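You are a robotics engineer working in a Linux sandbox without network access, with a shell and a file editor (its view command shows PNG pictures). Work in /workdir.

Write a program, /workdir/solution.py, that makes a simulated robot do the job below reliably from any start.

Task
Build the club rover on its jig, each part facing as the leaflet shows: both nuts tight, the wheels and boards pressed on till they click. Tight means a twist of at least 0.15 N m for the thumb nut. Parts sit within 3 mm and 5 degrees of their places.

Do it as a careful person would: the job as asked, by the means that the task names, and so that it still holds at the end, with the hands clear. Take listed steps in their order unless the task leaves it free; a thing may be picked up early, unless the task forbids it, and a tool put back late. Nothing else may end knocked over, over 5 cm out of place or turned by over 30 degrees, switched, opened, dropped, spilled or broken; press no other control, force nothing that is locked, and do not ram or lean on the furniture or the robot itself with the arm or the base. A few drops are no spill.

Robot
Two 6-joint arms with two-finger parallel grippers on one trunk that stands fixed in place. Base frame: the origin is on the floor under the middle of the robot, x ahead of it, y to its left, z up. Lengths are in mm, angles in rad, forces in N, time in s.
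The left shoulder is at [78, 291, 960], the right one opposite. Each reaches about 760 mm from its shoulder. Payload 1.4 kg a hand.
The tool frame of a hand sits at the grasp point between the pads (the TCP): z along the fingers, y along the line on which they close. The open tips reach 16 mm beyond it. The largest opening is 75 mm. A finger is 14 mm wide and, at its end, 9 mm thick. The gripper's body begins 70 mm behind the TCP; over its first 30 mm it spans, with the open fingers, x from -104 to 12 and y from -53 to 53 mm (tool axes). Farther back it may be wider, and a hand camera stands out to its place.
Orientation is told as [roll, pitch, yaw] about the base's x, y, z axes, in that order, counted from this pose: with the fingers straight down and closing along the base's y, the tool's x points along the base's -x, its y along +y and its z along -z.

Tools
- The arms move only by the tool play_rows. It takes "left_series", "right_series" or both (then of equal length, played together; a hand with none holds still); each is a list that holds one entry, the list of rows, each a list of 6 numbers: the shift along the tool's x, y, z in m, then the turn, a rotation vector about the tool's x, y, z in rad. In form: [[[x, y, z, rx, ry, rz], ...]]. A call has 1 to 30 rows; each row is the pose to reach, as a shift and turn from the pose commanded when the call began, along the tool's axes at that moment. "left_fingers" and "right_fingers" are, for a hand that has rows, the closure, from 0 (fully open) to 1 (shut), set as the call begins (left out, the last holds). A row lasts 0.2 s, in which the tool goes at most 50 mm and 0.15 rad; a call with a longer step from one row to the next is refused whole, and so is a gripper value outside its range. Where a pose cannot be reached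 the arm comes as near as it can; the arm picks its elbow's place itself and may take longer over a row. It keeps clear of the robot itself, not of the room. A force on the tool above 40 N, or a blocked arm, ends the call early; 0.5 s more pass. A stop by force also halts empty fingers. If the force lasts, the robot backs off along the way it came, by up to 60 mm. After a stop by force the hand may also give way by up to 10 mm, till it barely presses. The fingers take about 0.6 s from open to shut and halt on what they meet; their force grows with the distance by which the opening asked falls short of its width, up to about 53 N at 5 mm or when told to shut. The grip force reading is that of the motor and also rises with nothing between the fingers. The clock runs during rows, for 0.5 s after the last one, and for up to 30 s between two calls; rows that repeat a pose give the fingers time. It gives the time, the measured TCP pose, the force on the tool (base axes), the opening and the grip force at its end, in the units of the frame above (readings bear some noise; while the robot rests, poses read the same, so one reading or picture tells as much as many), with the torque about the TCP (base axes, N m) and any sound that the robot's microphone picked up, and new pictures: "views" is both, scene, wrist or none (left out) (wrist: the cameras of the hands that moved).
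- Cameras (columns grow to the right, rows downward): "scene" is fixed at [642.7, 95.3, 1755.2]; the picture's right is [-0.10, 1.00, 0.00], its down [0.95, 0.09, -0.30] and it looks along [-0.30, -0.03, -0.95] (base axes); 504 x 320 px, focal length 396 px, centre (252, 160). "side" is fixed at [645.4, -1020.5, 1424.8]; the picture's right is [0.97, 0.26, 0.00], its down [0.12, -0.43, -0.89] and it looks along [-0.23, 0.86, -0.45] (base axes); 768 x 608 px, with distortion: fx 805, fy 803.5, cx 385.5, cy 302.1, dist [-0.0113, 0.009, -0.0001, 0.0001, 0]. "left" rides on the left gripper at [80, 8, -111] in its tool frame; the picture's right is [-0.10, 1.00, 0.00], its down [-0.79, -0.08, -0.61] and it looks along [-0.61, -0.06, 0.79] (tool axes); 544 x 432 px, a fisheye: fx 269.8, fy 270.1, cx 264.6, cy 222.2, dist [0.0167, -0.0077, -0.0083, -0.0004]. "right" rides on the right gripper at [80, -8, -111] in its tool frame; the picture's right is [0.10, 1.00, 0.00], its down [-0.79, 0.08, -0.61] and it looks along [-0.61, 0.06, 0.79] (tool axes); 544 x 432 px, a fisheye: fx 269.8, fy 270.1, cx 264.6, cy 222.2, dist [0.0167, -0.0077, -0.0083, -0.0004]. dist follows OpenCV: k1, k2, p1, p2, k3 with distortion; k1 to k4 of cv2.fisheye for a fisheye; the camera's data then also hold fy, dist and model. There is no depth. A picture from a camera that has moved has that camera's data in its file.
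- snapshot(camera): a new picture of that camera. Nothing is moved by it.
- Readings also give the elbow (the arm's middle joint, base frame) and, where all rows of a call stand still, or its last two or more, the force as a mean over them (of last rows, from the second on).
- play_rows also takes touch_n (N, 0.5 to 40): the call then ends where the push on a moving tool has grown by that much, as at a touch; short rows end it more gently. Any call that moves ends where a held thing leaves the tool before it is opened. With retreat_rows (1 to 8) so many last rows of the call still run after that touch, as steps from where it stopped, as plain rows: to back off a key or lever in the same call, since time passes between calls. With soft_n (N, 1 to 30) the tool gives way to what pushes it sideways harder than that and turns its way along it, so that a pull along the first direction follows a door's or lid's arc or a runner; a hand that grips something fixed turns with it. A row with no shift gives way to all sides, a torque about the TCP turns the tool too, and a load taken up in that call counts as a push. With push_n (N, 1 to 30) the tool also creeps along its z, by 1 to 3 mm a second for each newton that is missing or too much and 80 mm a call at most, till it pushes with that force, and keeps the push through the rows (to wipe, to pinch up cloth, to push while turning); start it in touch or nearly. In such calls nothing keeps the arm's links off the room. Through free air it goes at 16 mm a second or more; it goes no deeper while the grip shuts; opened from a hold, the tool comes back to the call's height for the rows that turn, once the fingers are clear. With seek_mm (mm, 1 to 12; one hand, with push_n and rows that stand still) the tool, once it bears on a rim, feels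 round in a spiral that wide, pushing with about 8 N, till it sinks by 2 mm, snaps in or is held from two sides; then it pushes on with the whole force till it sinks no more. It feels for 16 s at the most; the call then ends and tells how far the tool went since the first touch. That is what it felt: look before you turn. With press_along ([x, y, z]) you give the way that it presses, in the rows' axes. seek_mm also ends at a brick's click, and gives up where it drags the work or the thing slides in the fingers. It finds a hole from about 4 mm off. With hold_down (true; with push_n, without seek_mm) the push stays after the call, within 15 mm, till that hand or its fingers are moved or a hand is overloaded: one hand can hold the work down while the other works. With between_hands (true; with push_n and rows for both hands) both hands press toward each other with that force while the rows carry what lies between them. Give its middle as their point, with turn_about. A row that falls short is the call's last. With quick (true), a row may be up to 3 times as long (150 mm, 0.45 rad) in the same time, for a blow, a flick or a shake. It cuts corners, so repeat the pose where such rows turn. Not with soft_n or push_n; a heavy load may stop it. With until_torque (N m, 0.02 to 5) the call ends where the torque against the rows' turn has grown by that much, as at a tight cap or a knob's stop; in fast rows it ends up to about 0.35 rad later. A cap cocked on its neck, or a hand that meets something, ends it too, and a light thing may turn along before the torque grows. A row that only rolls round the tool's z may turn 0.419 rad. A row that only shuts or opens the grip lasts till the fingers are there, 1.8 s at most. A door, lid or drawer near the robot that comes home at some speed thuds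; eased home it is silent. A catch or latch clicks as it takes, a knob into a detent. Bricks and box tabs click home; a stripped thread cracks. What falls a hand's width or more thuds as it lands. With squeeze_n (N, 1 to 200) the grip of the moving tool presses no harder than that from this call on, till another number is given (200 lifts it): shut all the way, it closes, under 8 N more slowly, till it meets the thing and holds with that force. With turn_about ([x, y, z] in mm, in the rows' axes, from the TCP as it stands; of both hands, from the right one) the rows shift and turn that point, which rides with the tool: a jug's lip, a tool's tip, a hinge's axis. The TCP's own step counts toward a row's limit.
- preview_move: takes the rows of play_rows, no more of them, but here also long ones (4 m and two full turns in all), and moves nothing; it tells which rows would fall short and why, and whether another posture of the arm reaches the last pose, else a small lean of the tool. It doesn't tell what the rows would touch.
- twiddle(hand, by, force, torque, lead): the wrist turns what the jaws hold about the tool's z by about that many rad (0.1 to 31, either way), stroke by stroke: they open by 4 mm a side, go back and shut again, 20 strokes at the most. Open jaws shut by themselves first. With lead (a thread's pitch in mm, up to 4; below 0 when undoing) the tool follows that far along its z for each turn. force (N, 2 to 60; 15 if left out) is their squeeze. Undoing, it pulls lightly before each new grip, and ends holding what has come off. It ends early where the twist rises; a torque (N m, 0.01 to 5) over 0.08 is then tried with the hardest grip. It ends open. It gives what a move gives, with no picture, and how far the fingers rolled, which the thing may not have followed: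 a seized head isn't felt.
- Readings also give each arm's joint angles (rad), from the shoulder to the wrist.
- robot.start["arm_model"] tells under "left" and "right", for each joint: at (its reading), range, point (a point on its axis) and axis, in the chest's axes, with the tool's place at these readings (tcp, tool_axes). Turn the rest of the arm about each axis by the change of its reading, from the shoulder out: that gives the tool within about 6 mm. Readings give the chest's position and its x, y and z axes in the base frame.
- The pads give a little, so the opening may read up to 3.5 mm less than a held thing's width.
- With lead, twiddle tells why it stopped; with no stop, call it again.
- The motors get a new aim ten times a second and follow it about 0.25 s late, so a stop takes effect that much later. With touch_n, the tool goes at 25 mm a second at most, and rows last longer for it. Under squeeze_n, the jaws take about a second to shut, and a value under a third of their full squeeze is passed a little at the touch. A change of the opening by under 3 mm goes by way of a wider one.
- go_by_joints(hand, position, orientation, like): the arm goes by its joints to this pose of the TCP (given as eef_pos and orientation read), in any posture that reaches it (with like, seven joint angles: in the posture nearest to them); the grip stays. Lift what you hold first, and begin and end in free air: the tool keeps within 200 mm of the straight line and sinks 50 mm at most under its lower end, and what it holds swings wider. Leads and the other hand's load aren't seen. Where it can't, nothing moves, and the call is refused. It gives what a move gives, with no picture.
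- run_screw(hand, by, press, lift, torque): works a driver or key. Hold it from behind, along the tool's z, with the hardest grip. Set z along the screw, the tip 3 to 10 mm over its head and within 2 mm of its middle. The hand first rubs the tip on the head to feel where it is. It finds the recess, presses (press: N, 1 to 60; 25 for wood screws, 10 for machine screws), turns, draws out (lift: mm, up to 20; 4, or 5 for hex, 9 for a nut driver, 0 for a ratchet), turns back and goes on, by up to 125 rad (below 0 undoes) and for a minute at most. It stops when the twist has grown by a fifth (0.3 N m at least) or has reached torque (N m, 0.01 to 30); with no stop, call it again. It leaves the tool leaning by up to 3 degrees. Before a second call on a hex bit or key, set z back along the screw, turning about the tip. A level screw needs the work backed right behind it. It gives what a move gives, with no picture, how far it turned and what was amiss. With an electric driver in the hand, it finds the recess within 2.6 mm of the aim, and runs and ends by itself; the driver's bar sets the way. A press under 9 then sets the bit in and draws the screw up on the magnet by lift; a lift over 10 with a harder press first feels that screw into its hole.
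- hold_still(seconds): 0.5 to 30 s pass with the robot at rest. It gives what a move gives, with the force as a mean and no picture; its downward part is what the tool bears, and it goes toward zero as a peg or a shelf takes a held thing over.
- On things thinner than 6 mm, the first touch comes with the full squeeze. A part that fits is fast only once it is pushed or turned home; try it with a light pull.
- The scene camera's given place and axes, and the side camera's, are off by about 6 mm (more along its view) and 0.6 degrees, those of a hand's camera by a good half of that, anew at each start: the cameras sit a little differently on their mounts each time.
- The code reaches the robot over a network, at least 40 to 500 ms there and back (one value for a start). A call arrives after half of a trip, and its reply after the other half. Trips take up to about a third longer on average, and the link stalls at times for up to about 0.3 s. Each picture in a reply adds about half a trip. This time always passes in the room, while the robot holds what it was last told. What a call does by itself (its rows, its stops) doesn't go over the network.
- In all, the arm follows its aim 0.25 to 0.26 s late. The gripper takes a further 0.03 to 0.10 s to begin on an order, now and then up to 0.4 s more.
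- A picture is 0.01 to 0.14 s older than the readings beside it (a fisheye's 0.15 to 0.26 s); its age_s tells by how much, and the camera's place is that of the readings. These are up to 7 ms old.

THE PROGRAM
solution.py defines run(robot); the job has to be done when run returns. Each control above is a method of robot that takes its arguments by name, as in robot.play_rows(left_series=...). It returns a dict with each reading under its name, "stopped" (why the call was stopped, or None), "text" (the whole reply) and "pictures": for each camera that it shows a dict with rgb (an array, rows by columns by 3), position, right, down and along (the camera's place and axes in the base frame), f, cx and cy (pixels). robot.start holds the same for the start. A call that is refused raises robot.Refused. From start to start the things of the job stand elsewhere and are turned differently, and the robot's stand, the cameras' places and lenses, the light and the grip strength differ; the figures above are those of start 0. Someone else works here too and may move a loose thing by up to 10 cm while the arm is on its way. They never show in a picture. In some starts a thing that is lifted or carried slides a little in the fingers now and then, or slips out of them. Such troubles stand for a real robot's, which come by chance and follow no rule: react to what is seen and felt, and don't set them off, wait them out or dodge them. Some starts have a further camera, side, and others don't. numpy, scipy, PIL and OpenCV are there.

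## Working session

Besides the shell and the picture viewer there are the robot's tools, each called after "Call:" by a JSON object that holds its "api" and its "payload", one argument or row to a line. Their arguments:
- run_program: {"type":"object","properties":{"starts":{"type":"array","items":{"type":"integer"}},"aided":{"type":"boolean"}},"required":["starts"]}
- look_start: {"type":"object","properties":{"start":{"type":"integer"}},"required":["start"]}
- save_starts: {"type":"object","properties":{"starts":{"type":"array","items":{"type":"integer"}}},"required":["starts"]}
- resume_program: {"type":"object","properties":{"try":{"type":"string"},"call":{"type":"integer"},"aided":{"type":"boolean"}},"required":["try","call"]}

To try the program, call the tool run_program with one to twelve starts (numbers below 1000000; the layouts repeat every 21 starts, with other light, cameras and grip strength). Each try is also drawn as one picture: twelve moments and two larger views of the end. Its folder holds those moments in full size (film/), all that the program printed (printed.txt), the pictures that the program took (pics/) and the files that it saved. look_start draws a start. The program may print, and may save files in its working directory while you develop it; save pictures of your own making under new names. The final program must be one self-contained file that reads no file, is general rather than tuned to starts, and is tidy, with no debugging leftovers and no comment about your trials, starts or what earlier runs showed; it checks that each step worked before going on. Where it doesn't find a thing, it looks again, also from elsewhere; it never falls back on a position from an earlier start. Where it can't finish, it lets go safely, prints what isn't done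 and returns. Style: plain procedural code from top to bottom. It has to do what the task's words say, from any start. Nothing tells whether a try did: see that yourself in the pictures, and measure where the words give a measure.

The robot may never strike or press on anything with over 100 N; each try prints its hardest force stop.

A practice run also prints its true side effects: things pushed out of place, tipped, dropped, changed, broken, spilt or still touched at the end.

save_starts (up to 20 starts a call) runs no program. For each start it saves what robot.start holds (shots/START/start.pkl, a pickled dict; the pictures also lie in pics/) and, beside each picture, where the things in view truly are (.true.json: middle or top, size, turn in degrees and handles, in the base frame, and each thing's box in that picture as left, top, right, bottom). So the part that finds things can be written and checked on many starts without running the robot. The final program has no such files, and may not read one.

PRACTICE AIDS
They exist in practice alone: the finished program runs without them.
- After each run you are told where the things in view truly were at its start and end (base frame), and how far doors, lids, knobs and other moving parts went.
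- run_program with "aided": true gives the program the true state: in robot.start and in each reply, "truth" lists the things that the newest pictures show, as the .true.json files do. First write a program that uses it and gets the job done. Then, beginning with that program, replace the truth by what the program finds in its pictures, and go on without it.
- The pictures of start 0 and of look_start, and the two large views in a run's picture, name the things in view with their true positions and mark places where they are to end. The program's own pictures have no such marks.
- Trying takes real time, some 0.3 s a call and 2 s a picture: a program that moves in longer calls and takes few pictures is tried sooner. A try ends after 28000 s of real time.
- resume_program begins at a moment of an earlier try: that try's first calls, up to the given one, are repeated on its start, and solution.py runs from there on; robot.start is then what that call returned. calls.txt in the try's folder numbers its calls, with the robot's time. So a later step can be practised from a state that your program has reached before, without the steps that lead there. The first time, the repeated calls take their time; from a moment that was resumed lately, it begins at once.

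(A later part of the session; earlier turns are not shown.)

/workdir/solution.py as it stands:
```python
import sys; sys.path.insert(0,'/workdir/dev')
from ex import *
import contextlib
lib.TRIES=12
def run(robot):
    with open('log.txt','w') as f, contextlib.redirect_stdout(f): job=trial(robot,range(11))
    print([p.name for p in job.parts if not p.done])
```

Call:
{"api": "run_program", "payload": {
  "starts": [442,448,450,451,454,455]
}}

```text
start 442: the program ran to its end; ended at 1332 s after 581 calls; force stops 1, the hardest at 40 N; side effects: none; picture: runs/065_start442/film.png
truly, at the start (base frame, mm): battery holder middle [313.0, 343.0, 760.0], turned 0.0 degrees; gear motor middle [401.0, 286.0, 761.0], turned 86.0 degrees; gear motor middle [400.0, -27.0, 761.0], turned 94.0 degrees; motor clamp middle [396.0, 390.0, 762.0], turned -90.0 degrees; thumb nut middle [636.0, 361.0, 747.0], turned -44.0 degrees; thumb nut middle [360.0, 199.0, 757.0], turned 57.0 degrees; drive wheel middle [540.0, 290.0, 778.0], turned 180.0 degrees; drive wheel middle [540.0, -30.0, 778.0], turned 0.0 degrees; controller board middle [612.0, -106.0, 762.0], turned 90.0 degrees; line sensor middle [290.0, 134.0, 751.0], turned 107.0 degrees; sonar module middle [581.0, -219.0, 758.0], turned -62.0 degrees; rover chassis middle [475.0, 130.0, 787.0], turned -90.0 degrees; green work board middle [466.0, 130.0, 757.0], turned -90.0 degrees; knurled nut middle [569.0, -295.0, 757.0], turned 180.0 degrees
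truly, at the end (base frame, mm): battery holder middle [523.0, 130.0, 784.0], turned -89.0 degrees; gear motor middle [522.0, 183.0, 785.0], turned 89.0 degrees; gear motor middle [522.0, 77.0, 785.0], turned 91.0 degrees; motor clamp middle [531.0, 131.0, 800.0], turned -88.0 degrees; thumb nut middle [531.0, 158.0, 811.0], turned -78.0 degrees; thumb nut middle [531.0, 104.0, 811.0], turned 176.0 degrees; drive wheel middle [542.0, 200.0, 785.0], turned 174.0 degrees; drive wheel middle [543.0, 61.0, 785.0], turned 130.0 degrees; controller board middle [455.0, 130.0, 789.0], turned -90.0 degrees; line sensor middle [386.0, 130.0, 779.0], turned -90.0 degrees; sonar module middle [413.0, 130.0, 792.0], turned -89.0 degrees
[]

start 448: the program ran to its end; ended at 1711 s after 705 calls; force stops 0; side effects: none; picture: runs/065_start448/film.png
truly, at the start (base frame, mm): battery holder middle [315.0, 240.0, 760.0], turned 142.0 degrees; gear motor middle [401.0, 286.0, 761.0], turned 86.0 degrees; gear motor middle [400.0, -27.0, 761.0], turned 94.0 degrees; motor clamp middle [396.0, 390.0, 762.0], turned -90.0 degrees; thumb nut middle [600.0, 313.0, 757.0], turned -58.0 degrees; thumb nut middle [324.0, 458.0, 757.0], turned 0.0 degrees; drive wheel middle [540.0, 290.0, 778.0], turned 180.0 degrees; drive wheel middle [540.0, -30.0, 778.0], turned 0.0 degrees; controller board middle [642.0, -131.0, 762.0], turned -70.0 degrees; line sensor middle [340.0, -97.0, 762.0], turned 49.0 degrees; sonar module middle [583.0, -61.0, 758.0], turned -98.0 degrees; rover chassis middle [475.0, 130.0, 787.0], turned -90.0 degrees; green work board middle [466.0, 130.0, 757.0], turned -90.0 degrees; knurled nut middle [569.0, -295.0, 757.0],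 turned 180.0 degrees; red banana plug middle [570.0, 510.0, 746.0], turned 94.0 degrees
truly, at the end (base frame, mm): battery holder middle [523.0, 130.0, 784.0], turned 90.0 degrees; gear motor middle [522.0, 183.0, 785.0], turned 90.0 degrees; gear motor middle [522.0, 76.0, 785.0], turned 91.0 degrees; motor clamp middle [531.0, 129.0, 800.0], turned -89.0 degrees; thumb nut middle [531.0, 103.0, 811.0], turned -172.0 degrees; thumb nut middle [531.0, 157.0, 811.0], turned 107.0 degrees; drive wheel middle [542.0, 200.0, 785.0], turned 159.0 degrees; drive wheel middle [542.0, 59.0, 785.0], turned 172.0 degrees; controller board middle [455.0, 129.0, 789.0], turned -90.0 degrees; line sensor middle [386.0, 129.0, 779.0], turned -90.0 degrees; sonar module middle [413.0, 130.0, 792.0], turned -92.0 degrees
truly, parts that move: brown mailer front wall turns from 90 (shut) to 0 (open) degrees: 0 at the start, 0 to 0 on the way, 0 at the end; brown mailer right front ear turns from 90 (shut) to 0 (open) degrees: -0 at the start, -0 to -0 on the way, -0 at the end; brown mailer left front ear turns from 90 (shut) to 0 (open) degrees: -0 at the start, -0 to -0 on the way, -0 at the end
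[]

start 450: the program ran to its end; ended at 1383 s after 595 calls; force stops 0; side effects: none; picture: runs/065_start450/film.png
truly, at the start (base frame, mm): battery holder middle [389.0, 327.0, 760.0], turned -82.0 degrees; gear motor middle [451.0, 237.0, 761.0], turned 84.0 degrees; gear motor middle [451.0, -77.0, 761.0], turned 96.0 degrees; motor clamp middle [446.0, 340.0, 762.0], turned -90.0 degrees; thumb nut middle [630.0, 336.0, 757.0], turned -175.0 degrees; thumb nut middle [572.0, 408.0, 757.0], turned -152.0 degrees; drive wheel middle [590.0, 240.0, 778.0], turned 180.0 degrees; drive wheel middle [590.0, -80.0, 778.0], turned 0.0 degrees; controller board middle [478.0, -257.0, 762.0], turned -166.0 degrees; line sensor middle [341.0, 87.0, 751.0], turned 74.0 degrees; sonar module middle [656.0, 5.0, 758.0], turned 124.0 degrees; knurled nut middle [619.0, -345.0, 757.0], turned -180.0 degrees
truly, at the end (base frame, mm): battery holder middle [573.0, 80.0, 784.0], turned -90.0 degrees; gear motor middle [571.0, 133.0, 785.0], turned 89.0 degrees; gear motor middle [572.0, 28.0, 785.0], turned 91.0 degrees; motor clamp middle [581.0, 80.0, 800.0], turned -88.0 degrees; thumb nut middle [581.0, 53.0, 811.0], turned 139.0 degrees; thumb nut middle [581.0, 107.0, 811.0], turned 156.0 degrees; drive wheel middle [592.0, 150.0, 785.0], turned 178.0 degrees; drive wheel middle [592.0, 11.0, 785.0], turned 3.0 degrees; controller board middle [505.0, 80.0, 789.0], turned -90.0 degrees; line sensor middle [436.0, 80.0, 779.0], turned -90.0 degrees; sonar module middle [463.0, 80.0, 792.0], turned -90.0 degrees
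[]

start 451: the program ran to its end; ended at 1261 s after 499 calls; force stops 0; side effects: none; picture: runs/065_start451/film.png
truly, at the start (base frame, mm): battery holder middle [569.0, 304.0, 760.0], turned 42.0 degrees; gear motor middle [451.0, 136.0, 761.0], turned 83.0 degrees; gear motor middle [450.0, -177.0, 761.0], turned 96.0 degrees; motor clamp middle [446.0, 240.0, 762.0], turned -90.0 degrees; thumb nut middle [388.0, 189.0, 757.0], turned -32.0 degrees; thumb nut middle [549.0, 93.0, 757.0], turned -81.0 degrees; drive wheel middle [590.0, 140.0, 778.0], turned 180.0 degrees; drive wheel middle [590.0, -180.0, 778.0], turned 0.0 degrees; controller board middle [669.0, -209.0, 756.0], turned 155.0 degrees; line sensor middle [374.0, -274.0, 762.0], turned 4.0 degrees; sonar module middle [496.0, -361.0, 758.0], turned -55.0 degrees; knurled nut middle [619.0, -445.0, 757.0], turned 180.0 degrees; yellow banana plug middle [620.0, 464.0, 746.0], turned 91.0 degrees; black banana plug middle [620.0, 488.0, 746.0], turned 112.0 degrees; yellow banana plug middle [620.0, 424.0, 746.0], turned -95.0 degrees; red banana plug middle [620.0, 400.0, 746.0], turned 117.0 degrees
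truly, at the end (base frame, mm): battery holder middle [573.0, -20.0, 784.0], turned 91.0 degrees; gear motor middle [571.0, 34.0, 785.0], turned 89.0 degrees; gear motor middle [571.0, -73.0, 785.0], turned 91.0 degrees; motor clamp middle [580.0, -20.0, 800.0], turned -89.0 degrees; thumb nut middle [580.0, 7.0, 811.0], turned -139.0 degrees; thumb nut middle [581.0, -47.0, 811.0], turned -93.0 degrees; drive wheel middle [592.0, 51.0, 785.0], turned 176.0 degrees; drive wheel middle [592.0, -89.0, 785.0], turned 3.0 degrees; controller board middle [505.0, -20.0, 789.0], turned -90.0 degrees; line sensor middle [435.0, -20.0, 779.0], turned -90.0 degrees; sonar module middle [462.0, -20.0, 792.0], turned -90.0 degrees
[]

start 454: the program ran to its end; ended at 1306 s after 537 calls; force stops 0; side effects: none; picture: runs/065_start454/film.png
truly, at the start (base frame, mm): battery holder middle [355.0, 348.0, 758.0], turned 108.0 degrees; gear motor middle [451.0, 236.0, 761.0], turned 85.0 degrees; gear motor middle [450.0, -77.0, 761.0], turned 94.0 degrees; motor clamp middle [446.0, 340.0, 762.0], turned -90.0 degrees; thumb nut middle [493.0, 466.0, 747.0], turned 164.0 degrees; thumb nut middle [383.0, 173.0, 757.0], turned 158.0 degrees; drive wheel middle [590.0, 240.0, 778.0], turned 180.0 degrees; drive wheel middle [590.0, -80.0, 778.0], turned 0.0 degrees; controller board middle [655.0, -26.0, 762.0], turned 10.0 degrees; line sensor middle [521.0, -266.0, 762.0], turned 27.0 degrees; sonar module middle [659.0, 65.0, 758.0], turned 117.0 degrees; rover chassis middle [525.0, 80.0, 787.0], turned -90.0 degrees; green work board middle [516.0, 80.0, 757.0], turned -90.0 degrees; knurled nut middle [619.0, -345.0, 757.0], turned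 180.0 degrees; red banana plug middle [620.0, 460.0, 746.0], turned 94.0 degrees
truly, at the end (base frame, mm): battery holder middle [573.0, 80.0, 784.0], turned -90.0 degrees; gear motor middle [571.0, 133.0, 785.0], turned 89.0 degrees; gear motor middle [571.0, 27.0, 785.0], turned 91.0 degrees; motor clamp middle [581.0, 79.0, 800.0], turned 91.0 degrees; thumb nut middle [581.0, 107.0, 811.0], turned 60.0 degrees; thumb nut middle [581.0, 53.0, 811.0], turned -165.0 degrees; drive wheel middle [592.0, 150.0, 785.0], turned 119.0 degrees; drive wheel middle [592.0, 10.0, 785.0], turned 2.0 degrees; controller board middle [505.0, 80.0, 789.0], turned -89.0 degrees; line sensor middle [436.0, 80.0, 779.0], turned -91.0 degrees; sonar module middle [463.0, 80.0, 792.0], turned -90.0 degrees
[]

start 455: the program ran to its end; ended at 1501 s after 577 calls; force stops 0; side effects: none; picture: runs/065_start455/film.png
truly, at the start (base frame, mm): battery holder middle [381.0, 86.0, 760.0], turned -88.0 degrees; gear motor middle [451.0, 186.0, 761.0], turned 86.0 degrees; gear motor middle [450.0, -127.0, 761.0], turned 94.0 degrees; motor clamp middle [446.0, 290.0, 762.0], turned -90.0 degrees; thumb nut middle [542.0, 368.0, 757.0], turned -65.0 degrees; thumb nut middle [349.0, 35.0, 749.0], turned -113.0 degrees; drive wheel middle [590.0, 190.0, 778.0], turned 180.0 degrees; drive wheel middle [590.0, -130.0, 778.0], turned 0.0 degrees; controller board middle [666.0, -180.0, 756.0], turned -9.0 degrees; line sensor middle [380.0, -266.0, 762.0], turned 75.0 degrees; sonar module middle [421.0, -369.0, 754.0], turned -27.0 degrees; green work board middle [516.0, 30.0, 757.0], turned -90.0 degrees; rover chassis middle [525.0, 30.0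, 787.0], turned -90.0 degrees
truly, at the end (base frame, mm): battery holder middle [573.0, 30.0, 784.0], turned -89.0 degrees; gear motor middle [572.0, 83.0, 785.0], turned 89.0 degrees; gear motor middle [572.0, -23.0, 785.0], turned 91.0 degrees; motor clamp middle [581.0, 30.0, 800.0], turned 92.0 degrees; thumb nut middle [581.0, 57.0, 811.0], turned -138.0 degrees; thumb nut middle [581.0, 3.0, 811.0], turned 134.0 degrees; drive wheel middle [592.0, 100.0, 785.0], turned 166.0 degrees; drive wheel middle [592.0, -40.0, 785.0], turned 3.0 degrees; controller board middle [505.0, 30.0, 789.0], turned -90.0 degrees; line sensor middle [436.0, 30.0, 779.0], turned -90.0 degrees; sonar module middle [463.0, 30.0, 792.0], turned -88.0 degrees
truly, parts that move: brown mailer front wall turns from 90 (shut) to 0 (open) degrees: 0 at the start, 0 to 0 on the way, 0 at the end; brown mailer left front ear turns from 90 (shut) to 0 (open) degrees: -0 at the start, -0 to -0 on the way, -0 at the end
[]
```

```bash
cd /workdir; python3 dev/sm.py 065 | tail -150
```

```text
== 065_start442

battery left 57.5 cX t0@-54 cY t0@0 1.4 t 56 + p2.0 END0.6 [0.4 0.6 1. ] c
left motor left 18.8 cX t15@90 cX t15@90 2.1 t 133 !!the left motor is not where it was; trying again c c
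left motor left 18.0 cX t46@85 LOOSE 4.5 4.8 t 188 >> 83 ['stopped in row 5 (left hand): the force on the tool passed its limit at 40 N (the readings are from af !!the left arm was stopped: stopped in row 5 (left hand): the force on the tool passed its limit at 40 N (the readings are from after the stop c
left motor left 18.8 cX t35@78 LIFT 2.0 t 214 c
left motor left 18.8 cY t15@152 cX t15@90 2.2 t 252 + p2.0 END0.56 [-1.4 0.3 2.8]
right motor left 18.8 cX t15@90 cX t15@90 2.1 t 291 + p2.0 END0.5 [-0.8 0.4 1.4]
clamp left 22 cY t2@-106 cY t0@78 1.1 t 340 + p2.0 END0.58 [-1.1 0.5 1.8] c
left nut left 22.7 cX t30@85 cX t30@75 1.8 t 390 + p2.0 END0.66 [4. 0.4 0.8]
tighten left cX t15@131 144 t 435 ...............SS 6.2 END0.41 [-0.2 0.6 2.2] c
right nut left 22.7 cY t0@-29 cY t0@57 1.3 t 655 - + p2.0 END0.62 [3.7 0.2 1.4]
tighten left cX t15@132 144 t 722 ...............SS 6.1 END0.56 [-0.8 0.2 0.7]
left wheel left 56 cY t3@-103 cY t0@47 1.0 t 929 - + p3.5 END0.75 [0. 0.9 1.5]
right wheel right 56 cY t40@174 cY t40@179 1.8 t 986 + p5.0 END0.61 [0.3 0.6 1.1]
controller right 43.9 cX t25@90 cY t25@150 5.4 t 1033 c
controller left 43.9 cY t0@125 cX t0@1 1.1 t 1075 + p2.0 END0.58 [0.3 0.1 1. ] c
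line sensor right 38.0 cY t13@125 LOOSE 4.5 6.4 t 1131 c
line sensor left 28.7 cX t5@90 cY t5@1 0.9 t 1184 + p2.0 END0.6 [0.8 0.2 0.5] c
sonar right 21.0 cY t10@-151 cZ t53@-162 7.4 t 1238 OVER 13.4 cX t48@71 cY t15@-180 + p13.0 END0.44 [-0.3 0.7 5. ]
DONE 11111111111 t 1331.9
== 065_start448

battery left 57.5 cX t0@147 cY t0@0 1.4 t 66 + p2.0 END0.64 [0.2 0.7 0.7]
left motor left 18.8 cX t15@89 cX t15@90 2.1 t 137 + p2.0 END0.57 [-1.3 0.6 4.3]
right motor left 18.8 cX t15@90 cX t15@90 2.1 t 179 + p2.0 END0.49 [-0.7 0.8 2.3]
clamp left 22 cY t3@-94 cY t0@73 1.0 t 230 + p2.0 END0.6 [-1. 1.2 1.6] c
left nut left 22.7 cY t0@57 cY t0@33 1.0 t 286 + p2.0 END0.63 [4.1 0.6 1.4]
tighten left cX t20@125 144 t 336 ...............SS 6.1 END0.41 [-0.5 0.1 1.6] c
right nut left 22.7 cX t15@130 cX t15@60 1.5 t 564 >> 216 ['stopped in row 8 (left hand): the held thing left the tool; the commanded pose is now the measured on !!the left arm was stopped: stopped in row 8 (left hand): the held thing left the tool; the commanded pose is now the measured one; trying aga c c
right nut left 22.7 cX t20@83 cX t20@45 2.0 t 631 + p2.0 END0.7 [4. 0.5 2.4]
tighten left cX t15@132 144 t 684 ...............SS 6.1 END0.54 [-0.6 0.2 1.2]
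left wheel left 56 cY t2@29 cY t0@45 0.9 t 901 + p3.5 END0.76 [0.6 1. 1.6]
right wheel right 56 cY t41@169 cY t40@180 1.8 t 942 - - + p3.5 END0.62 [-0.1 0.8 0.3] c
controller right 43.9 cX t31@111 cY t26@150 6.6 t 1052 !!the controller is not where it was; trying again c
controller right 43.9 cX t30@115 cX t50@90 2.3 t 1075 + p9.3 END0.5 [1.5 0.8 0.8]
controller left 43.9 cX t1@170 cX t0@42 1.3 t 1138 p2.0 END0.63 [1.8 0.6 1.4]
line sensor left 28.7 cY t0@-15 cY t0@41 1.0 t 1168 + p2.0 END0.56 [0.8 0.2 0.5] c
sonar right 21.0 cY t35@172 cY t66@166 8.8 t 1231 OVER 13.4 cZ t46@23 cY t25@1 slid(0.27,1.9,2.3) slid(0.41,8.2,9.4) + p13.0 slid(0.31,2.4,6.7) slid(0.4,5.5,12.1) + p13.0 - - - - - - !!the sonar does not go in; trying again c
sonar left 21.0 cY t25@1 cX t73@93 10.6 t 1537 OVER 13.4 cY t37@-172 cY t25@180 slid(0.46,6.4,1.1) + p12.6 + p13.0 + p10.5 END0.38 [-1.3 0.3 1.6]
DONE 11111111111 t 1711.1
== 065_start450

sonar right 46.0 cX t50@123 LOOSE 4.5 4.5 t 61 slid(0.32,0.8,0.9)
battery left 32.0 cX t30@98 cX t30@90 2.6 t 126 + p2.0 END0.55 [0.2 1.1 1.1] c
left motor left 18.8 cX t15@90 cX t15@90 2.2 t 177 + p2.0 END0.59 [-0.8 0.4 3.3]
right motor left 18.8 cX t30@91 cX t30@90 2.4 t 210 + p2.0 END0.51 [-0.5 0.3 1.4]
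clamp left 22 cY t10@-19 cY t13@39 2.5 t 252 + p2.0 END0.58 [-0.4 0.7 0.6]
left nut left 22.7 cX t30@104 cX t30@75 1.6 t 289 + p2.0 END0.48 [4.4 0.5 0.3]
tighten left cX t40@132 132 t 324 .................SS 6.1 END0.52 [-0.4 0.6 1.9] c
right nut left 22.7 cX t30@96 cX t30@75 1.7 t 567 + p2.0 END0.62 [4.4 0.4 1.2]
tighten left cX t50@126 132 t 604 .................SS 6.1 END0.39 [-0.6 1. 0.3]
left wheel left 56 cY t3@79 cY t15@90 1.5 t 858 - + p3.5 END0.74 [0.2 1. 1.4]
right wheel right 56 cY t51@175 cY t51@167 2.5 t 912 + p7.0 + p3.5 END0.65 [-0.1 0.6 0.7] c
controller right 43.9 cY t35@14 cX t35@90 2.0 t 976 - + p7.0 END0.59 [0.3 0.2 0.5] c
line sensor left 32.0 cY t10@-113 LOOSE 4.5 6.2 t 1058 !!the line sensor is not between the fingers; trying again c
line sensor right 34.0 cY t12@28 LOOSE 4.5 6.0 t 1092 c
line sensor left 38.0 cX t16@39 LOOSE 4.5 5.9 t 1144 c
line sensor left 36.0 cX t8@-46 LOOSE 4.5 5.9 t 1195 c
line sensor left 28.7 cY t10@30 cY t10@1 1.1 t 1238 + END0.59 [0.6 0.4 0.8] c
sonar right 21.0 cY t20@-151 cX t79@98 7.0 t 1281 OVER 13.4 cY t42@-2 cY t5@1 slid(0.31,1.0,0.5) + p10.5 END0.35 [-1.3 0.3 1.8]
DONE 11111111111 t 1383.2
== 065_start451

battery left 32.0 cY t45@43 cX t45@90 2.8 t 63 + p2.0 END0.58 [-0. 1. 1.2]
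left motor left 18.8 cX t30@90 cX t30@90 2.4 t 134 + p2.0 END0.58 [-1. 0.2 2.2]
right motor right 18.8 cX t20@90 cX t20@90 2.3 t 173 + p2.0 END0.57 [-0.6 0.9 4. ]
clamp left 22 cY t50@-1 cY t50@7 3.9 t 216 + p2.0 END0.63 [-0.6 0.6 0.3] c c
left nut right 22.7 cY t35@145 cX t35@120 1.8 t 289 + p2.0 END0.7 [4.5 0.9 2. ]
tighten right cY t55@-180 126 t 333 ........SS.....S....SSSSSS 6.3 END0.71 [-0.5 0.7 2.4] c
right nut right 22.7 cX t40@103 cX t40@120 2.1 t 668 + p2.0 END0.6 [4.3 0.6 1.8]
tighten right cY t50@180 126 t 715 ..................SS 6.1 END0.63 [-0.6 0.8 1.2]
left wheel left 56 cY t10@91 cY t15@90 1.8 t 967 + p3.5 END0.77 [0.5 0.6 1.5]
right wheel right 56 cY t4@94 cY t15@89 1.7 t 1010 + p3.5 END0.77 [-0.1 0.8 1.8] c
controller right 52.0 cX t34@65 cY t50@-180 3.2 t 1064 - + p4.0 END0.5 [0.4 0.2 1.1]
line sensor right 28.7 cX t25@-86 cY t25@180 4.2 t 1119 + p2.0 END0.65 [0.9 0.3 0.3]
sonar right 21.0 cY t0@-129 cY t24@-159 9.0 t 1163 OVER 13.4 cZ t72@64 cY t45@0 + p10.5 END0.42 [-0.6 0. 1.8]
DONE 11111111111 t 1260.9
== 065_start454
 c
controller right 52.0 cX t45@100 LIFT 2.0 t 100
sonar left 26.0 cY t50@36 LOOSE 4.5 5.1 t 134 c
battery left 57.5 cY t21@154 cY t20@0 3.9 t 197 + p2.0 END0.62 [0. 0.4 1.2]
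left motor left 18.8 cX t15@90 cX t15@90 2.2 t 239 + p2.0 END0.59 [-0.9 0.7 3.2]
right motor left 18.8 cX t30@90 cX t30@90 3.1 t 284 + p2.0 END0.56 [-0.7 0.7 0.6]
clamp left 22 cY t25@179 cY t25@9 2.3 t 330 + p2.0 END0.63 [-0.2 0.1 0.9] c
left nut left 22.7 cY t25@155 cX t25@75 1.6 t 382 + p2.0 END0.62 [4.5 0.3 0.8]
tighten left cX t35@126 126 t 417 ..................SS 6.1 END0.57 [-0.4 0.1 2.3] c
right nut left 22.7 cY t30@13 cX t30@75 1.8 t 662 + p2.0 END0.7 [4.5 0.6 2.4]
tighten left cX t45@126 126 t 709 ..................SS 6.1 END0.45 [-0.2 0.6 0.5]
left wheel left 56 cY t16@93 cY t15@90 2.1 t 956 + p3.5 END0.8 [0.2 1. 1.4]
right wheel right 56 cY t23@149 cY t35@126 2.5 t 993 + p3.5 END0.78 [-0.1 1.1 1.5] c
controller left 52.0 cY t0@-32 cY t0@66 2.0 t 1051 + p2.0 END0.57 [0.7 0.2 1.3]
line sensor right 28.7 cX t10@117 cX t10@60 5.4 t 1095 c
line sensor left 28.7 cX t10@60 cY t10@0 1.2 t 1140 + p4.0 END0.67 [0.5 0.7 0.6] c
sonar right 21.0 cX t35@54 cZ t56@164 7.0 t 1202 OVER 13.4 cZ t51@29 cY t10@0 + p10.5 END0.45 [-1. 0.6 1.5]
DONE 11111111111 t 1306.0
== 065_start455
 c
battery left 32.0 cX t30@92 cX t30@90 2.6 t 97 + p2.0 END0.52 [0.3 1.2 0.5]
left motor left 18.8 cX t20@90 cX t20@90 2.3 t 179 + p2.0 END0.61 [-1.1 0.5 2.9]
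right motor right 18.8 cX t30@90 cX t30@90 2.4 t 220 + p2.0 END0.57 [-1. 1. 1.6]
clamp left 22 cY t24@177 cY t25@9 2.9 t 272 + p2.0 END0.6 [-0.6 0.4 2.4] c
left nut left 22.7 cX t30@106 cX t30@61 1.6 t 344 + p2.0 END0.59 [4.1 0.2 0.5]
tighten left cX t45@121 126 t 391 ..................SS 6.1 END0.58 [-0.7 0.8 3.7] c c c
right nut right 22.7 cY t14@110 cX t40@120 2.3 t 684 + p2.0 END0.5 [3.7 0.3 2.2]
tighten left cX t55@120 126 t 737 ..................SS 6.1 END0.46 [-0.5 0.8 1.6]
left wheel left 56 cY t9@61 cY t16@71 1.5 t 1017 - + p3.5 END0.74 [-0.3 1.8 1.4]
right wheel right 56 cY t7@102 cY t15@89 2.3 t 1087 + p2.0 END0.77 [0.6 1.3 1.7] c
controller right 52.0 cX t39@81 cX t55@60 7.4 t 1149 c
controller left 43.9 cY t20@150 cX t20@90 1.6 t 1202 + p2.0 END0.59 [0.4 0.1 1.8]
line sensor right 28.7 cY t5@-15 cY t5@179 1.5 t 1245 - - - - + p2.0 END0.62 [0.6 0.6 1.3]
sonar right 45.1 cY t3@-27 cZ t74@147 10.6 t 1399 OVER 13.4 cY t51@-6 cY t60@0 + p10.5 END0.38 [0. 0.6 2. ]
DONE 11111111111 t 1500.8
```

```bash
cd /workdir; cat dev/mksol.py; ls dev/src; wc -l dev/src/*; ls runs | tail -10
```

```text
import glob,re
s=''.join(open(f).read() for f in sorted(glob.glob('/workdir/dev/src/*.py')))
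open('/workdir/solution.py','w').write(''.join(l for l in s.splitlines(True) if not l.rstrip().endswith('#dbg')))
a_geom.py
b_solid.py
c_models.py
c_parts.py
d_track.py
e_calib.py
g_clear.py
h_move.py
i_find.py
i_search.py
j_plan.py
k_handle.py
l_turn.py
m_main.py
   202 dev/src/a_geom.py
   108 dev/src/b_solid.py
    76 dev/src/c_models.py
   192 dev/src/c_parts.py
    72 dev/src/d_track.py
   194 dev/src/e_calib.py
    92 dev/src/g_clear.py
   294 dev/src/h_move.py
    86 dev/src/i_find.py
   319 dev/src/i_search.py
   292 dev/src/j_plan.py
   437 dev/src/k_handle.py
    90 dev/src/l_turn.py
   146 dev/src/m_main.py
  2600 total
061_start461
062_start456
063_start456
064_start456
065_start442
065_start448
065_start450
065_start451
065_start454
065_start455
```

```bash
cd /workdir; python3 dev/mksol.py; wc solution.py; sed -n 1,420p solution.py
```

```text
  2562  17236 132755 solution.py
"""Builds the club rover on its jig.

Lengths are in mm. Poses are 4 x 4 matrices in the jig frame unless said otherwise: its origin lies on the
floor under the middle of the chassis, x runs along the wheels' axle, y toward the leaflet and z up.
"""
import time
from contextlib import suppress
from functools import lru_cache
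from itertools import takewhile
from types import SimpleNamespace as Record

import cv2
import numpy as np
from scipy.ndimage import gaussian_filter
from scipy.spatial import ConvexHull
from scipy.spatial.transform import Rotation

HANDS = ("left", "right")
OTHER = {"left": "right", "right": "left"}
EYE = np.eye(4)
UP = np.array([0, 0, 1.0])


class Trouble(Exception):
    """A step did not work out as planned."""


# ---------------------------------------------------------------- poses

def shift(*xyz):
    pose = np.eye(4)
    pose[:3, 3] = np.ravel(xyz)
    return pose


def turn(axis, angle):
    """Pose (or stack of poses) turned about a coordinate axis."""
    angle = np.asarray(angle, float)
    pose = np.zeros(angle.shape + (4, 4))
    i, j = (axis + 1) % 3, (axis + 2) % 3
    pose[..., axis, axis] = pose[..., 3, 3] = 1
    pose[..., i, i] = pose[..., j, j] = np.cos(angle)
    pose[..., j, i] = np.sin(angle)
    pose[..., i, j] = -np.sin(angle)
    return pose


def pose_of(axes, place):
    pose = shift(place)
    pose[:3, :3] = axes
    return pose


def inverse(pose):
    back = np.zeros_like(pose)
    back[..., :3, :3] = np.swapaxes(pose[..., :3, :3], -1, -2)
    back[..., :3, 3] = -(back[..., :3, :3] @ pose[..., :3, 3:])[..., 0]
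    back[..., 3, 3] = 1
    return back


def from_step(step):
    """Pose from a shift and a rotation vector."""
    return pose_of(Rotation.from_rotvec(step[3:]).as_matrix(), step[:3])


def to_step(pose):
    return np.concatenate([pose[..., :3, 3], Rotation.from_matrix(pose[..., :3, :3]).as_rotvec()], -1)


def carry(pose, points):
    """Points moved by a pose, or by each of a stack of poses."""
    if pose.ndim == 2:
        return points @ pose[:3, :3].T + pose[:3, 3]
    return points @ np.swapaxes(pose[..., :3, :3], -1, -2) + pose[..., None, :3, 3]


def norm(vectors):
    return np.linalg.norm(vectors, axis=-1)


def unit(vector):
    return vector / (norm(vector)[..., None] + 1e-12)


def apart(a, b):
    """Distance and angle (degrees) between two poses."""
    step = to_step(inverse(a) @ b)
    return norm(step[..., :3]), np.degrees(norm(step[..., 3:]))


# ---------------------------------------------------------------- the arms' geometry (robot's base frame)

ARM_FOOT = {"left": np.array([60.0, 300, 960]), "right": np.array([60.0, -300, 960])}
SHOULDER, UPPER_ARM, FOREARM, WRIST, HAND = 20.0, 264.0, (245.0, 0, 60.0), 74.0, (44.0, 0, 166.3)
JOINT_LOW = np.array([-2.5, -1.535, 0.035, -1.535, -1.535, -2.059])
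JOINT_HIGH = np.array([2.5, 2.059, 3.054, 1.535, 1.535, 2.059])
FINGERS_DOWN = np.diag([-1.0, 1, -1])


def link_poses(hand, q):
    """Upper arm, forearm, both wrist links and tool at these joint angles."""
    upper = shift(ARM_FOOT[hand]) @ turn(2, q[..., 0]) @ shift(SHOULDER, 0, 0) @ turn(1, q[..., 1])
    fore = upper @ shift(0, 0, UPPER_ARM) @ turn(1, q[..., 2] - np.pi / 2)
    wrist = fore @ shift(FOREARM) @ turn(1, q[..., 3] + np.pi / 2)
    flange = wrist @ shift(0, 0, WRIST) @ turn(0, q[..., 4])
    return upper, fore, wrist, flange, flange @ turn(2, q[..., 5]) @ shift(HAND)


def tool_pose(hand, q):
    return link_poses(hand, q)[-1]


def joint_angles(hand, tool):
    """Joint angles for tool poses, and the room left to the nearest limit (negative: out of reach)."""
    x, z = tool[..., :3, 0], tool[..., :3, 2]
    centre = tool[..., :3, 3] - HAND[0] * x - HAND[2] * z - ARM_FOOT[hand]
    swing = np.arctan2(centre[..., 1], centre[..., 0])
    cos, sin = np.cos(swing), np.sin(swing)
    pitch = np.arctan2(-z[..., 2], z[..., 0] * cos + z[..., 1] * sin)
    lean = np.arcsin(np.clip(z[..., 0] * sin - z[..., 1] * cos, -1, 1))
    out = np.hypot(centre[..., 0], centre[..., 1]) - SHOULDER - WRIST * np.cos(pitch)
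    up = centre[..., 2] + WRIST * np.sin(pitch)
    span, fore = np.hypot(out, up), np.hypot(FOREARM[0], FOREARM[2])
    bend = np.arccos(np.clip((span ** 2 - UPPER_ARM ** 2 - fore ** 2) / (2 * UPPER_ARM * fore), -1, 1))
    shoulder = np.arctan2(out, up) - np.arctan2(fore * np.sin(bend), UPPER_ARM + fore * np.cos(bend))
    elbow = bend + np.arctan2(FOREARM[2], FOREARM[0])
    level = np.stack([-np.sin(pitch) * cos, -np.sin(pitch) * sin, -np.cos(pitch)], -1)
    roll = np.arctan2((np.cross(level, x) * z).sum(-1), (level * x).sum(-1))
    q = np.stack([swing, shoulder, elbow, pitch - shoulder - elbow + np.pi / 2, lean, roll], -1)
    room = np.minimum(q - JOINT_LOW, JOINT_HIGH - q).min(-1)
    return q, np.minimum(room, (UPPER_ARM + fore - span) / 100)


def read_pose(reply, hand):
    axes = Rotation.from_euler("xyz", reply[hand + "_orientation"]).as_matrix() @ FINGERS_DOWN
    return pose_of(axes, reply[hand + "_eef_pos"])


# ---------------------------------------------------------------- cameras

def camera_pose(picture):
    u, _, v = np.linalg.svd(np.array([picture["right"], picture["down"], picture["along"]]).T)
    return pose_of(u @ v, picture["position"])


def project(view, points):
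    """Pixels of points given in the camera's axes."""
    x, y, z = points[..., 0], points[..., 1], points[..., 2]
    if view.fisheye:
        radius = np.hypot(x, y) + 1e-9
        angle = np.arctan2(radius, z)
        scale = angle * np.polyval(view.bend, np.minimum(angle * angle, 1.9)) / radius
    else:
        z = np.maximum(z, 1)
        scale = np.polyval(view.bend, np.minimum((x * x + y * y) / (z * z), 1)) / z
    return np.stack([x * scale, y * scale], -1) * view.focal + view.centre


def rays(view, pixels):
    """Unit rays through pixels, in the camera's axes."""
    flat = (pixels - view.centre) / view.focal
    radius = norm(flat)[..., None] + 1e-9
    angle = radius
    for _ in range(4):
        angle = radius / np.polyval(view.bend, np.minimum(angle * angle, 1.9))
    if not view.fisheye:
        angle = np.arctan(angle)
    return np.concatenate([flat / radius * np.sin(angle), np.cos(angle)], -1)


def in_picture(view, pixels):
    inside = ((pixels > 3) & (pixels < np.array(view.rgb.shape[1::-1]) - 4)).all(-1)
    return inside & (norm(pixels - view.centre) < view.focal[0]) if view.fisheye else inside


def sample(image, pixels):
    """Values of an image at a 2-D array of pixels."""
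    return cv2.remap(image, pixels.astype(np.float32), None, cv2.INTER_LINEAR, borderMode=cv2.BORDER_REPLICATE)


def pixel_grid(view, pitch):
    rows, columns = view.rgb.shape[:2]
    grid = np.mgrid[pitch // 2:columns:pitch, pitch // 2:rows:pitch].reshape(2, -1).T
    return grid[in_picture(view, grid)]


def new_view(picture, pose):
    """A picture with its lens and the pose of its camera."""
    fisheye = picture.get("model") == "fisheye"
    k = list(picture["dist"]) if picture.get("dist") is not None else [0] * 5
    view = Record(rgb=picture["rgb"], pose=pose, fisheye=fisheye, near=[], hand=None,
                  bend=k[3::-1] + [1] if fisheye else [k[4], k[1], k[0], 1],
                  focal=np.array([picture["f"], picture.get("fy") or picture["f"]]),
                  centre=np.array([picture["cx"], picture["cy"]]) - 0.5)
    set_gain(view, np.ones(3))
    return view


def set_gain(view, gain):
    view.gain = np.float32(gain)
    view.image = cv2.GaussianBlur(view.rgb * view.gain, (0, 0), 0.6)


# ---------------------------------------------------------------- painted convex solids

# Typical colour, and how widely the brightness varies.
PAINTS = {
    "mat": (82, 118, 101, 1), "wood": (158, 137, 92, 1), "table": (199, 204, 198, 1), "paper": (209, 211, 207, 1),
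    "blue": (28, 59, 127, 1), "navy": (71, 98, 127, 1), "white": (195, 203, 205, 1.2), "socket": (48, 53, 60, 1),
    "slot": (34, 36, 37, 1), "stud": (90, 78, 47, 1.5), "steel": (120, 128, 124, 2.2), "grey": (58, 60, 66, 1.2),
    "black": (30, 31, 33, 1.1), "brass": (112, 91, 33, 2), "bore": (55, 42, 15, 1.3), "yellow": (210, 183, 33, 1.2),
    "red": (180, 40, 37, 1.1), "hole": (55, 35, 32, 1.5), "orange": (155, 66, 24, 1.3), "hub": (100, 106, 100, 1.4),
    "cell": (39, 128, 70, 1.1), "copper": (160, 80, 42, 1.3), "green": (29, 90, 46, 1.1), "maroon": (138, 35, 31, 1.1),
    "trimmer": (45, 90, 185, 1), "teal": (28, 92, 96, 1.2), "mesh": (70, 76, 79, 1.2), "gold": (150, 135, 75, 1.6),
}
PAINT_INDEX = {name: index for index, name in enumerate(PAINTS)}


def tone(rgb):
    """Two hue values and the log of the brightness, scaled so that 1 is a typical spread."""
    red, green, blue = np.moveaxis(np.asarray(rgb, np.float32), -1, 0)
    total = red + green + blue + 60
    return np.stack([11 * (red - green) / total, 6.5 * (red + green - 2 * blue) / total, 2.2 * np.log(total)], -1)


COLOURS = np.array([paint[:3] for paint in PAINTS.values()], float)
TONES = tone(COLOURS)
TONE_SPREADS = np.array([(1, 1, paint[3]) for paint in PAINTS.values()], np.float32)


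def likeness(tones, paint):
    """From 1 to 0: how well tones fit a paint. Paint -1 is unknown."""
    unlike = (((tones - TONES[paint]) / TONE_SPREADS[paint]) ** 2).sum(-1)
    return np.where(paint < 0, 0.5, 1 / (1 + unlike / 2.5))


def loft(paint, *rings):
    """Convex solid through rings of corners."""
    rings = np.array(rings, float)
    corners = rings.reshape(-1, 3)
    planes = ConvexHull(corners).equations
    planes = planes[np.unique(planes.round(4) + 0.0, axis=0, return_index=True)[1]]
    edges = np.concatenate([np.stack([rings, np.roll(rings, 1, 1)], 2), np.stack([rings[:-1], rings[1:]], 2)])
    middle = (corners.min(0) + corners.max(0)) / 2
    return Record(paint=PAINT_INDEX[paint], planes=planes, edges=edges.reshape(-1, 2, 3), corners=corners,
                  middle=middle, radius=norm(corners - middle).max())


def box(paint, *spans):
    """Each span is a pair of bounds, or a width about zero."""
    x, y, z = [(-span / 2, span / 2) if np.isscalar(span) else span for span in spans]
    return loft(paint, *[[(x[0], y[0], h), (x[1], y[0], h), (x[1], y[1], h), (x[0], y[1], h)] for h in z])


def about(middle, width):
    return middle - width / 2, middle + width / 2


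def rod(paint, axis, middle, *stations, sides=16):
    """Round solid along an axis; each station is a place on the axis and the diameter there."""
    angles = np.arange(sides) * 2 * np.pi / sides
    circle = np.c_[np.cos(angles), np.sin(angles)] * (1 + (np.pi / sides) ** 2 / 3) / 2
    return loft(paint, *[np.insert(circle * across + middle, axis, at, 1) for at, across in stations])


def moved(solid, pose):
    normals = solid.planes[:, :3] @ pose[:3, :3].T
    return Record(paint=solid.paint, planes=np.c_[normals, solid.planes[:, 3] - normals @ pose[:3, 3]], edges=carry(pose, solid.edges),
                  corners=carry(pose, solid.corners), middle=carry(pose, solid.middle), radius=solid.radius)


def model(solids, pitch=2.0):
    """Solids with points along their edges, as far out as these are known."""
    edges = np.concatenate([solid.edges for solid in solids])
    owner = np.repeat(np.arange(len(solids)), [len(solid.edges) for solid in solids])
    along = edges[:, 1] - edges[:, 0]
    counts = np.maximum(1, np.round(norm(along) / np.maximum(pitch, 0.35 * np.sqrt(norm(along))))).astype(int)
    edge = np.repeat(np.arange(len(edges)), counts)
    points = edges[edge, 0] + along[edge] * np.concatenate([(np.arange(count) + 0.5) / count for count in counts])[:, None]
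    known = np.abs(points[:, :2]).max(1) < 610
    return Record(solids=solids, points=points[known], along=unit(along[edge[known]]), owner=owner[edge[known]],
                  corners=np.concatenate([solid.corners for solid in solids]),
                  middles=np.array([solid.middle for solid in solids]), radii=np.array([solid.radius for solid in solids]))


def cast(scene, eye, directions):
    """What rays from the pose `eye` meet in a list of (model, pose): depth, paint, index in the list, solid."""
    depth = np.full(len(directions), 1e4)
    paint, thing, piece = np.full((3, len(directions)), -1)
    for index, (shape, pose) in enumerate(scene):
        local = inverse(pose) @ eye
        origin, ways = local[:3, 3], directions @ local[:3, :3].T
        toward = shape.middles - origin
        tangent = (toward ** 2).sum(1) - shape.radii ** 2
        passes = (toward @ ways.T > np.sqrt(np.maximum(tangent, 0))[:, None]) | (tangent < 0)[:, None]
        for number in np.flatnonzero(passes.any(1)):
            solid, chosen = shape.solids[number], np.flatnonzero(passes[number])
            slope = solid.planes[:, :3] @ ways[chosen].T + 1e-12
            reach = -(solid.planes[:, :3] @ origin + solid.planes[:, 3])[:, None] / slope
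            enters, leaves = np.where(slope < 0, reach, -1e9).max(0), np.where(slope > 0, reach, 1e9).min(0)
            hit = (enters < leaves) & (enters > 0) & (enters < depth[chosen])
            chosen = chosen[hit]
            depth[chosen], paint[chosen], thing[chosen], piece[chosen] = enters[hit], solid.paint, index, number
    return depth, paint, thing, piece


def distance_to(shape, points):
    """Lower bound of each point's distance from a model; negative inside."""
    return np.min([(points @ s.planes[:, :3].T + s.planes[:, 3]).max(-1) for s in shape.solids], 0)


# ---------------------------------------------------------------- the bench, the chassis and the gripper

TABLE, MAT, DECK = 740.0, 750.0, 773.6
SIDES = (-1, 1)
STUD = (27.3, 56.15)
STUD_TOP, SOCKET_TOP = DECK + 40.3, DECK + 8.4
BATTERY_BAY, MOTOR_BAY = (0.0, 47.75), (46.55, 46.2)
CONTROLLER_SOCKET, SONAR_SOCKET, LINE_SOCKET = (18.16, -20.8), (0.0, -59.1), (0.0, -80.3)


def frame(paint, x, y, z, wall):
    return [box(paint, (x[0], x[0] + wall), y, z), box(paint, (x[1] - wall, x[1]), y, z),
            box(paint, (x[0] + wall, x[1] - wall), (y[0], y[0] + wall), z),
            box(paint, (x[0] + wall, x[1] - wall), (y[1] - wall, y[1]), z)]


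def socket(x, y, width, length):
    return [box("socket", about(x, width), about(y, length), (DECK, SOCKET_TOP)),
            box("slot", about(x, width - 4.9), about(y, length - 4.9), (SOCKET_TOP, SOCKET_TOP + 0.02))]


def chassis_solids():
    walls = (DECK, DECK + 5.5)
    solids = [box("blue", 120, 172, (DECK - 1.8, DECK))]
    solids += frame("white", (-19, 19), about(BATTERY_BAY[1], 64.3), walls, 2.37)
    solids += socket(*SONAR_SOCKET, 15.9, 7.3) + socket(*LINE_SOCKET, 26.05, 7.3)
    for side in SIDES:
        stud = (side * STUD[0], STUD[1])
        solids += frame("white", about(side * MOTOR_BAY[0], 24.9), about(MOTOR_BAY[1], 71.35), walls, 2.37)
        solids += socket(side * CONTROLLER_SOCKET[0], CONTROLLER_SOCKET[1], 7.3, 44.05)
        solids += [rod("stud", 2, stud, (DECK, 7.6), (DECK + 22.4, 7.6), sides=12),
                   rod("steel", 2, stud, (DECK + 22.4, 4.7), (STUD_TOP, 4.7), sides=12)]
    return solids


def bench_solids():
    """The table, both work boards and the wooden blocks that are fixed to the green one."""
    block = 765.5
    solids = [box("table", 1240, (-204.3, 620), (TABLE - 30, TABLE)),
              box("wood", 720, (-164.9, 144.9), (TABLE, MAT - 0.02)), box("mat", 712.5, (-161.1, 141.1), (MAT - 1, MAT)),
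              box("wood", (366.2, 606), (65.9, 486), (TABLE, MAT - 0.02)), box("navy", (370, 602), (69.7, 482), (MAT - 1, MAT)),
              box("paper", (-346.2, -245.5), (-159.3, -144.8), (MAT, MAT + 0.2)),
              box("wood", about(260.4, 89), (-79.6, 99.8), (MAT, block))]
    for x, y, width, length in ((242.2, 61.2, 2.6, 41.3), (278.6, 61.2, 2.6, 41.3), (260.4, -9.5, 10.8, 2.6), (260.4, -71.7, 20.8, 2.6)):
        solids.append(box("slot", about(x, width), about(y, length), (block, block + 0.02)))
    for side in SIDES:
        solids += [box("wood", about(side * 64.85, 7.5), (-49.8, -15.4), (MAT, 772.7)),
                   box("wood", about(side * 47.8, 14.4), (87, 92.3), (MAT, 772.3)),
                   box("wood", about(side * 48.7, 12.3), (-93.5, -88.2), (MAT, 772.7)),
                   box("wood", about(side * 48, 14.8), 172, (MAT, 771.6)),
                   box("wood", about(side * 160.8, 29.4), about(65.5, 58.2), (MAT, 760.2)),
                   box("wood", about(-260.8 + side * 35.1, 7.4), about(-80, 39.4), (MAT, 757.8))]
    return solids


def finger_solids(gap):
    """Both fingers in the tool's frame. Each section: z, x from and to, thickness at both of these."""
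    sections = ((15.5, -4.6, 5.8, 2.7, 2.7), (6.3, -13.6, 6.1, 3.4, 4.3), (-12, -26.8, 6.3, 4, 7.3), (-38.4, -60, 6.3, 4, 18.3))
    solids = []
    for side in SIDES:
        rings = [[(x, side * (gap / 2 + y), z) for x, y in ((back, 0), (front, 0), (front, thick), (back, thin))]
                 for z, back, front, thin, thick in sections]
        solids += [loft("grey", near, far) for near, far in zip(rings, rings[1:])]
    return solids


def gripper(gap):
    bases = [box("grey", (-97, 7), about(side * (gap / 2 + 11), 24), (-62, -38.4)) for side in SIDES]
    return model(finger_solids(gap) + bases + [box("grey", (-104, 12), 130, (-111, -62))], 20)


BENCH = model(bench_solids(), 3)
CHASSIS = model(chassis_solids(), 2)
SETTING = model(BENCH.solids + CHASSIS.solids, 3)


# ---------------------------------------------------------------- the parts, each in the axes that it has when built in

def battery_solids():
    solids = [box("black", 31.8, 57.6, (-10, -2))] + frame("black", (-15.9, 15.9), (-28.8, 28.8), (-2, 5.3), 1.5)
    for side in SIDES:
        solids += [rod("cell", 1, (side * 7.4, 1.5), (-side * 24.9, 14.4), (side * 12.8, 14.4)),
                   rod("copper", 1, (side * 7.4, 1.5), (side * 12.8, 14.4), (side * 24.9, 14.4))]
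    return solids


def bevelled(paint, width, height, bevel, y):
    x, z = width / 2, height / 2
    ring = [(x, z - bevel), (x - bevel, z), (bevel - x, z), (-x, z - bevel)]
    ring += [(-a, -b) for a, b in ring]
    return loft(paint, *[[(a, at, b) for a, b in ring] for at in y])


def motor_solids():
    return [bevelled("yellow", 18.8, 21.8, 1, (-3.7, 32)), box("yellow", 8.6, (-15, -3.7), 21.6),
            bevelled("steel", 15, 18.8, 3.4, (-27, -3.7)), bevelled("black", 16.3, 18.7, 1, (-31.2, -27)),
            rod("white", 0, (SHAFT_Y, 0), (9.4, 7.5), (15, 7.5), sides=12),
            rod("white", 0, (SHAFT_Y, 0), (15, 4.7), (22.8, 4.7), sides=12)]


def clamp_solids():
    return [box("red", 108, 22, 8)] + [rod("hole", 2, (side * 27.1, 0), (-4.02, 6.3), (4.02, 6.3), sides=12) for side in SIDES]


def nut_solids():
    return [rod("brass", 2, (0, 0), (-2, 22.7), (6.4, 22.7), (7, 21.5), sides=24), rod("brass", 2, (0, 0), (-7, 13), (-2, 13)),
            rod("bore", 2, (0, 0), (-7.02, 5.5), (7.02, 5.5), sides=10)]
```

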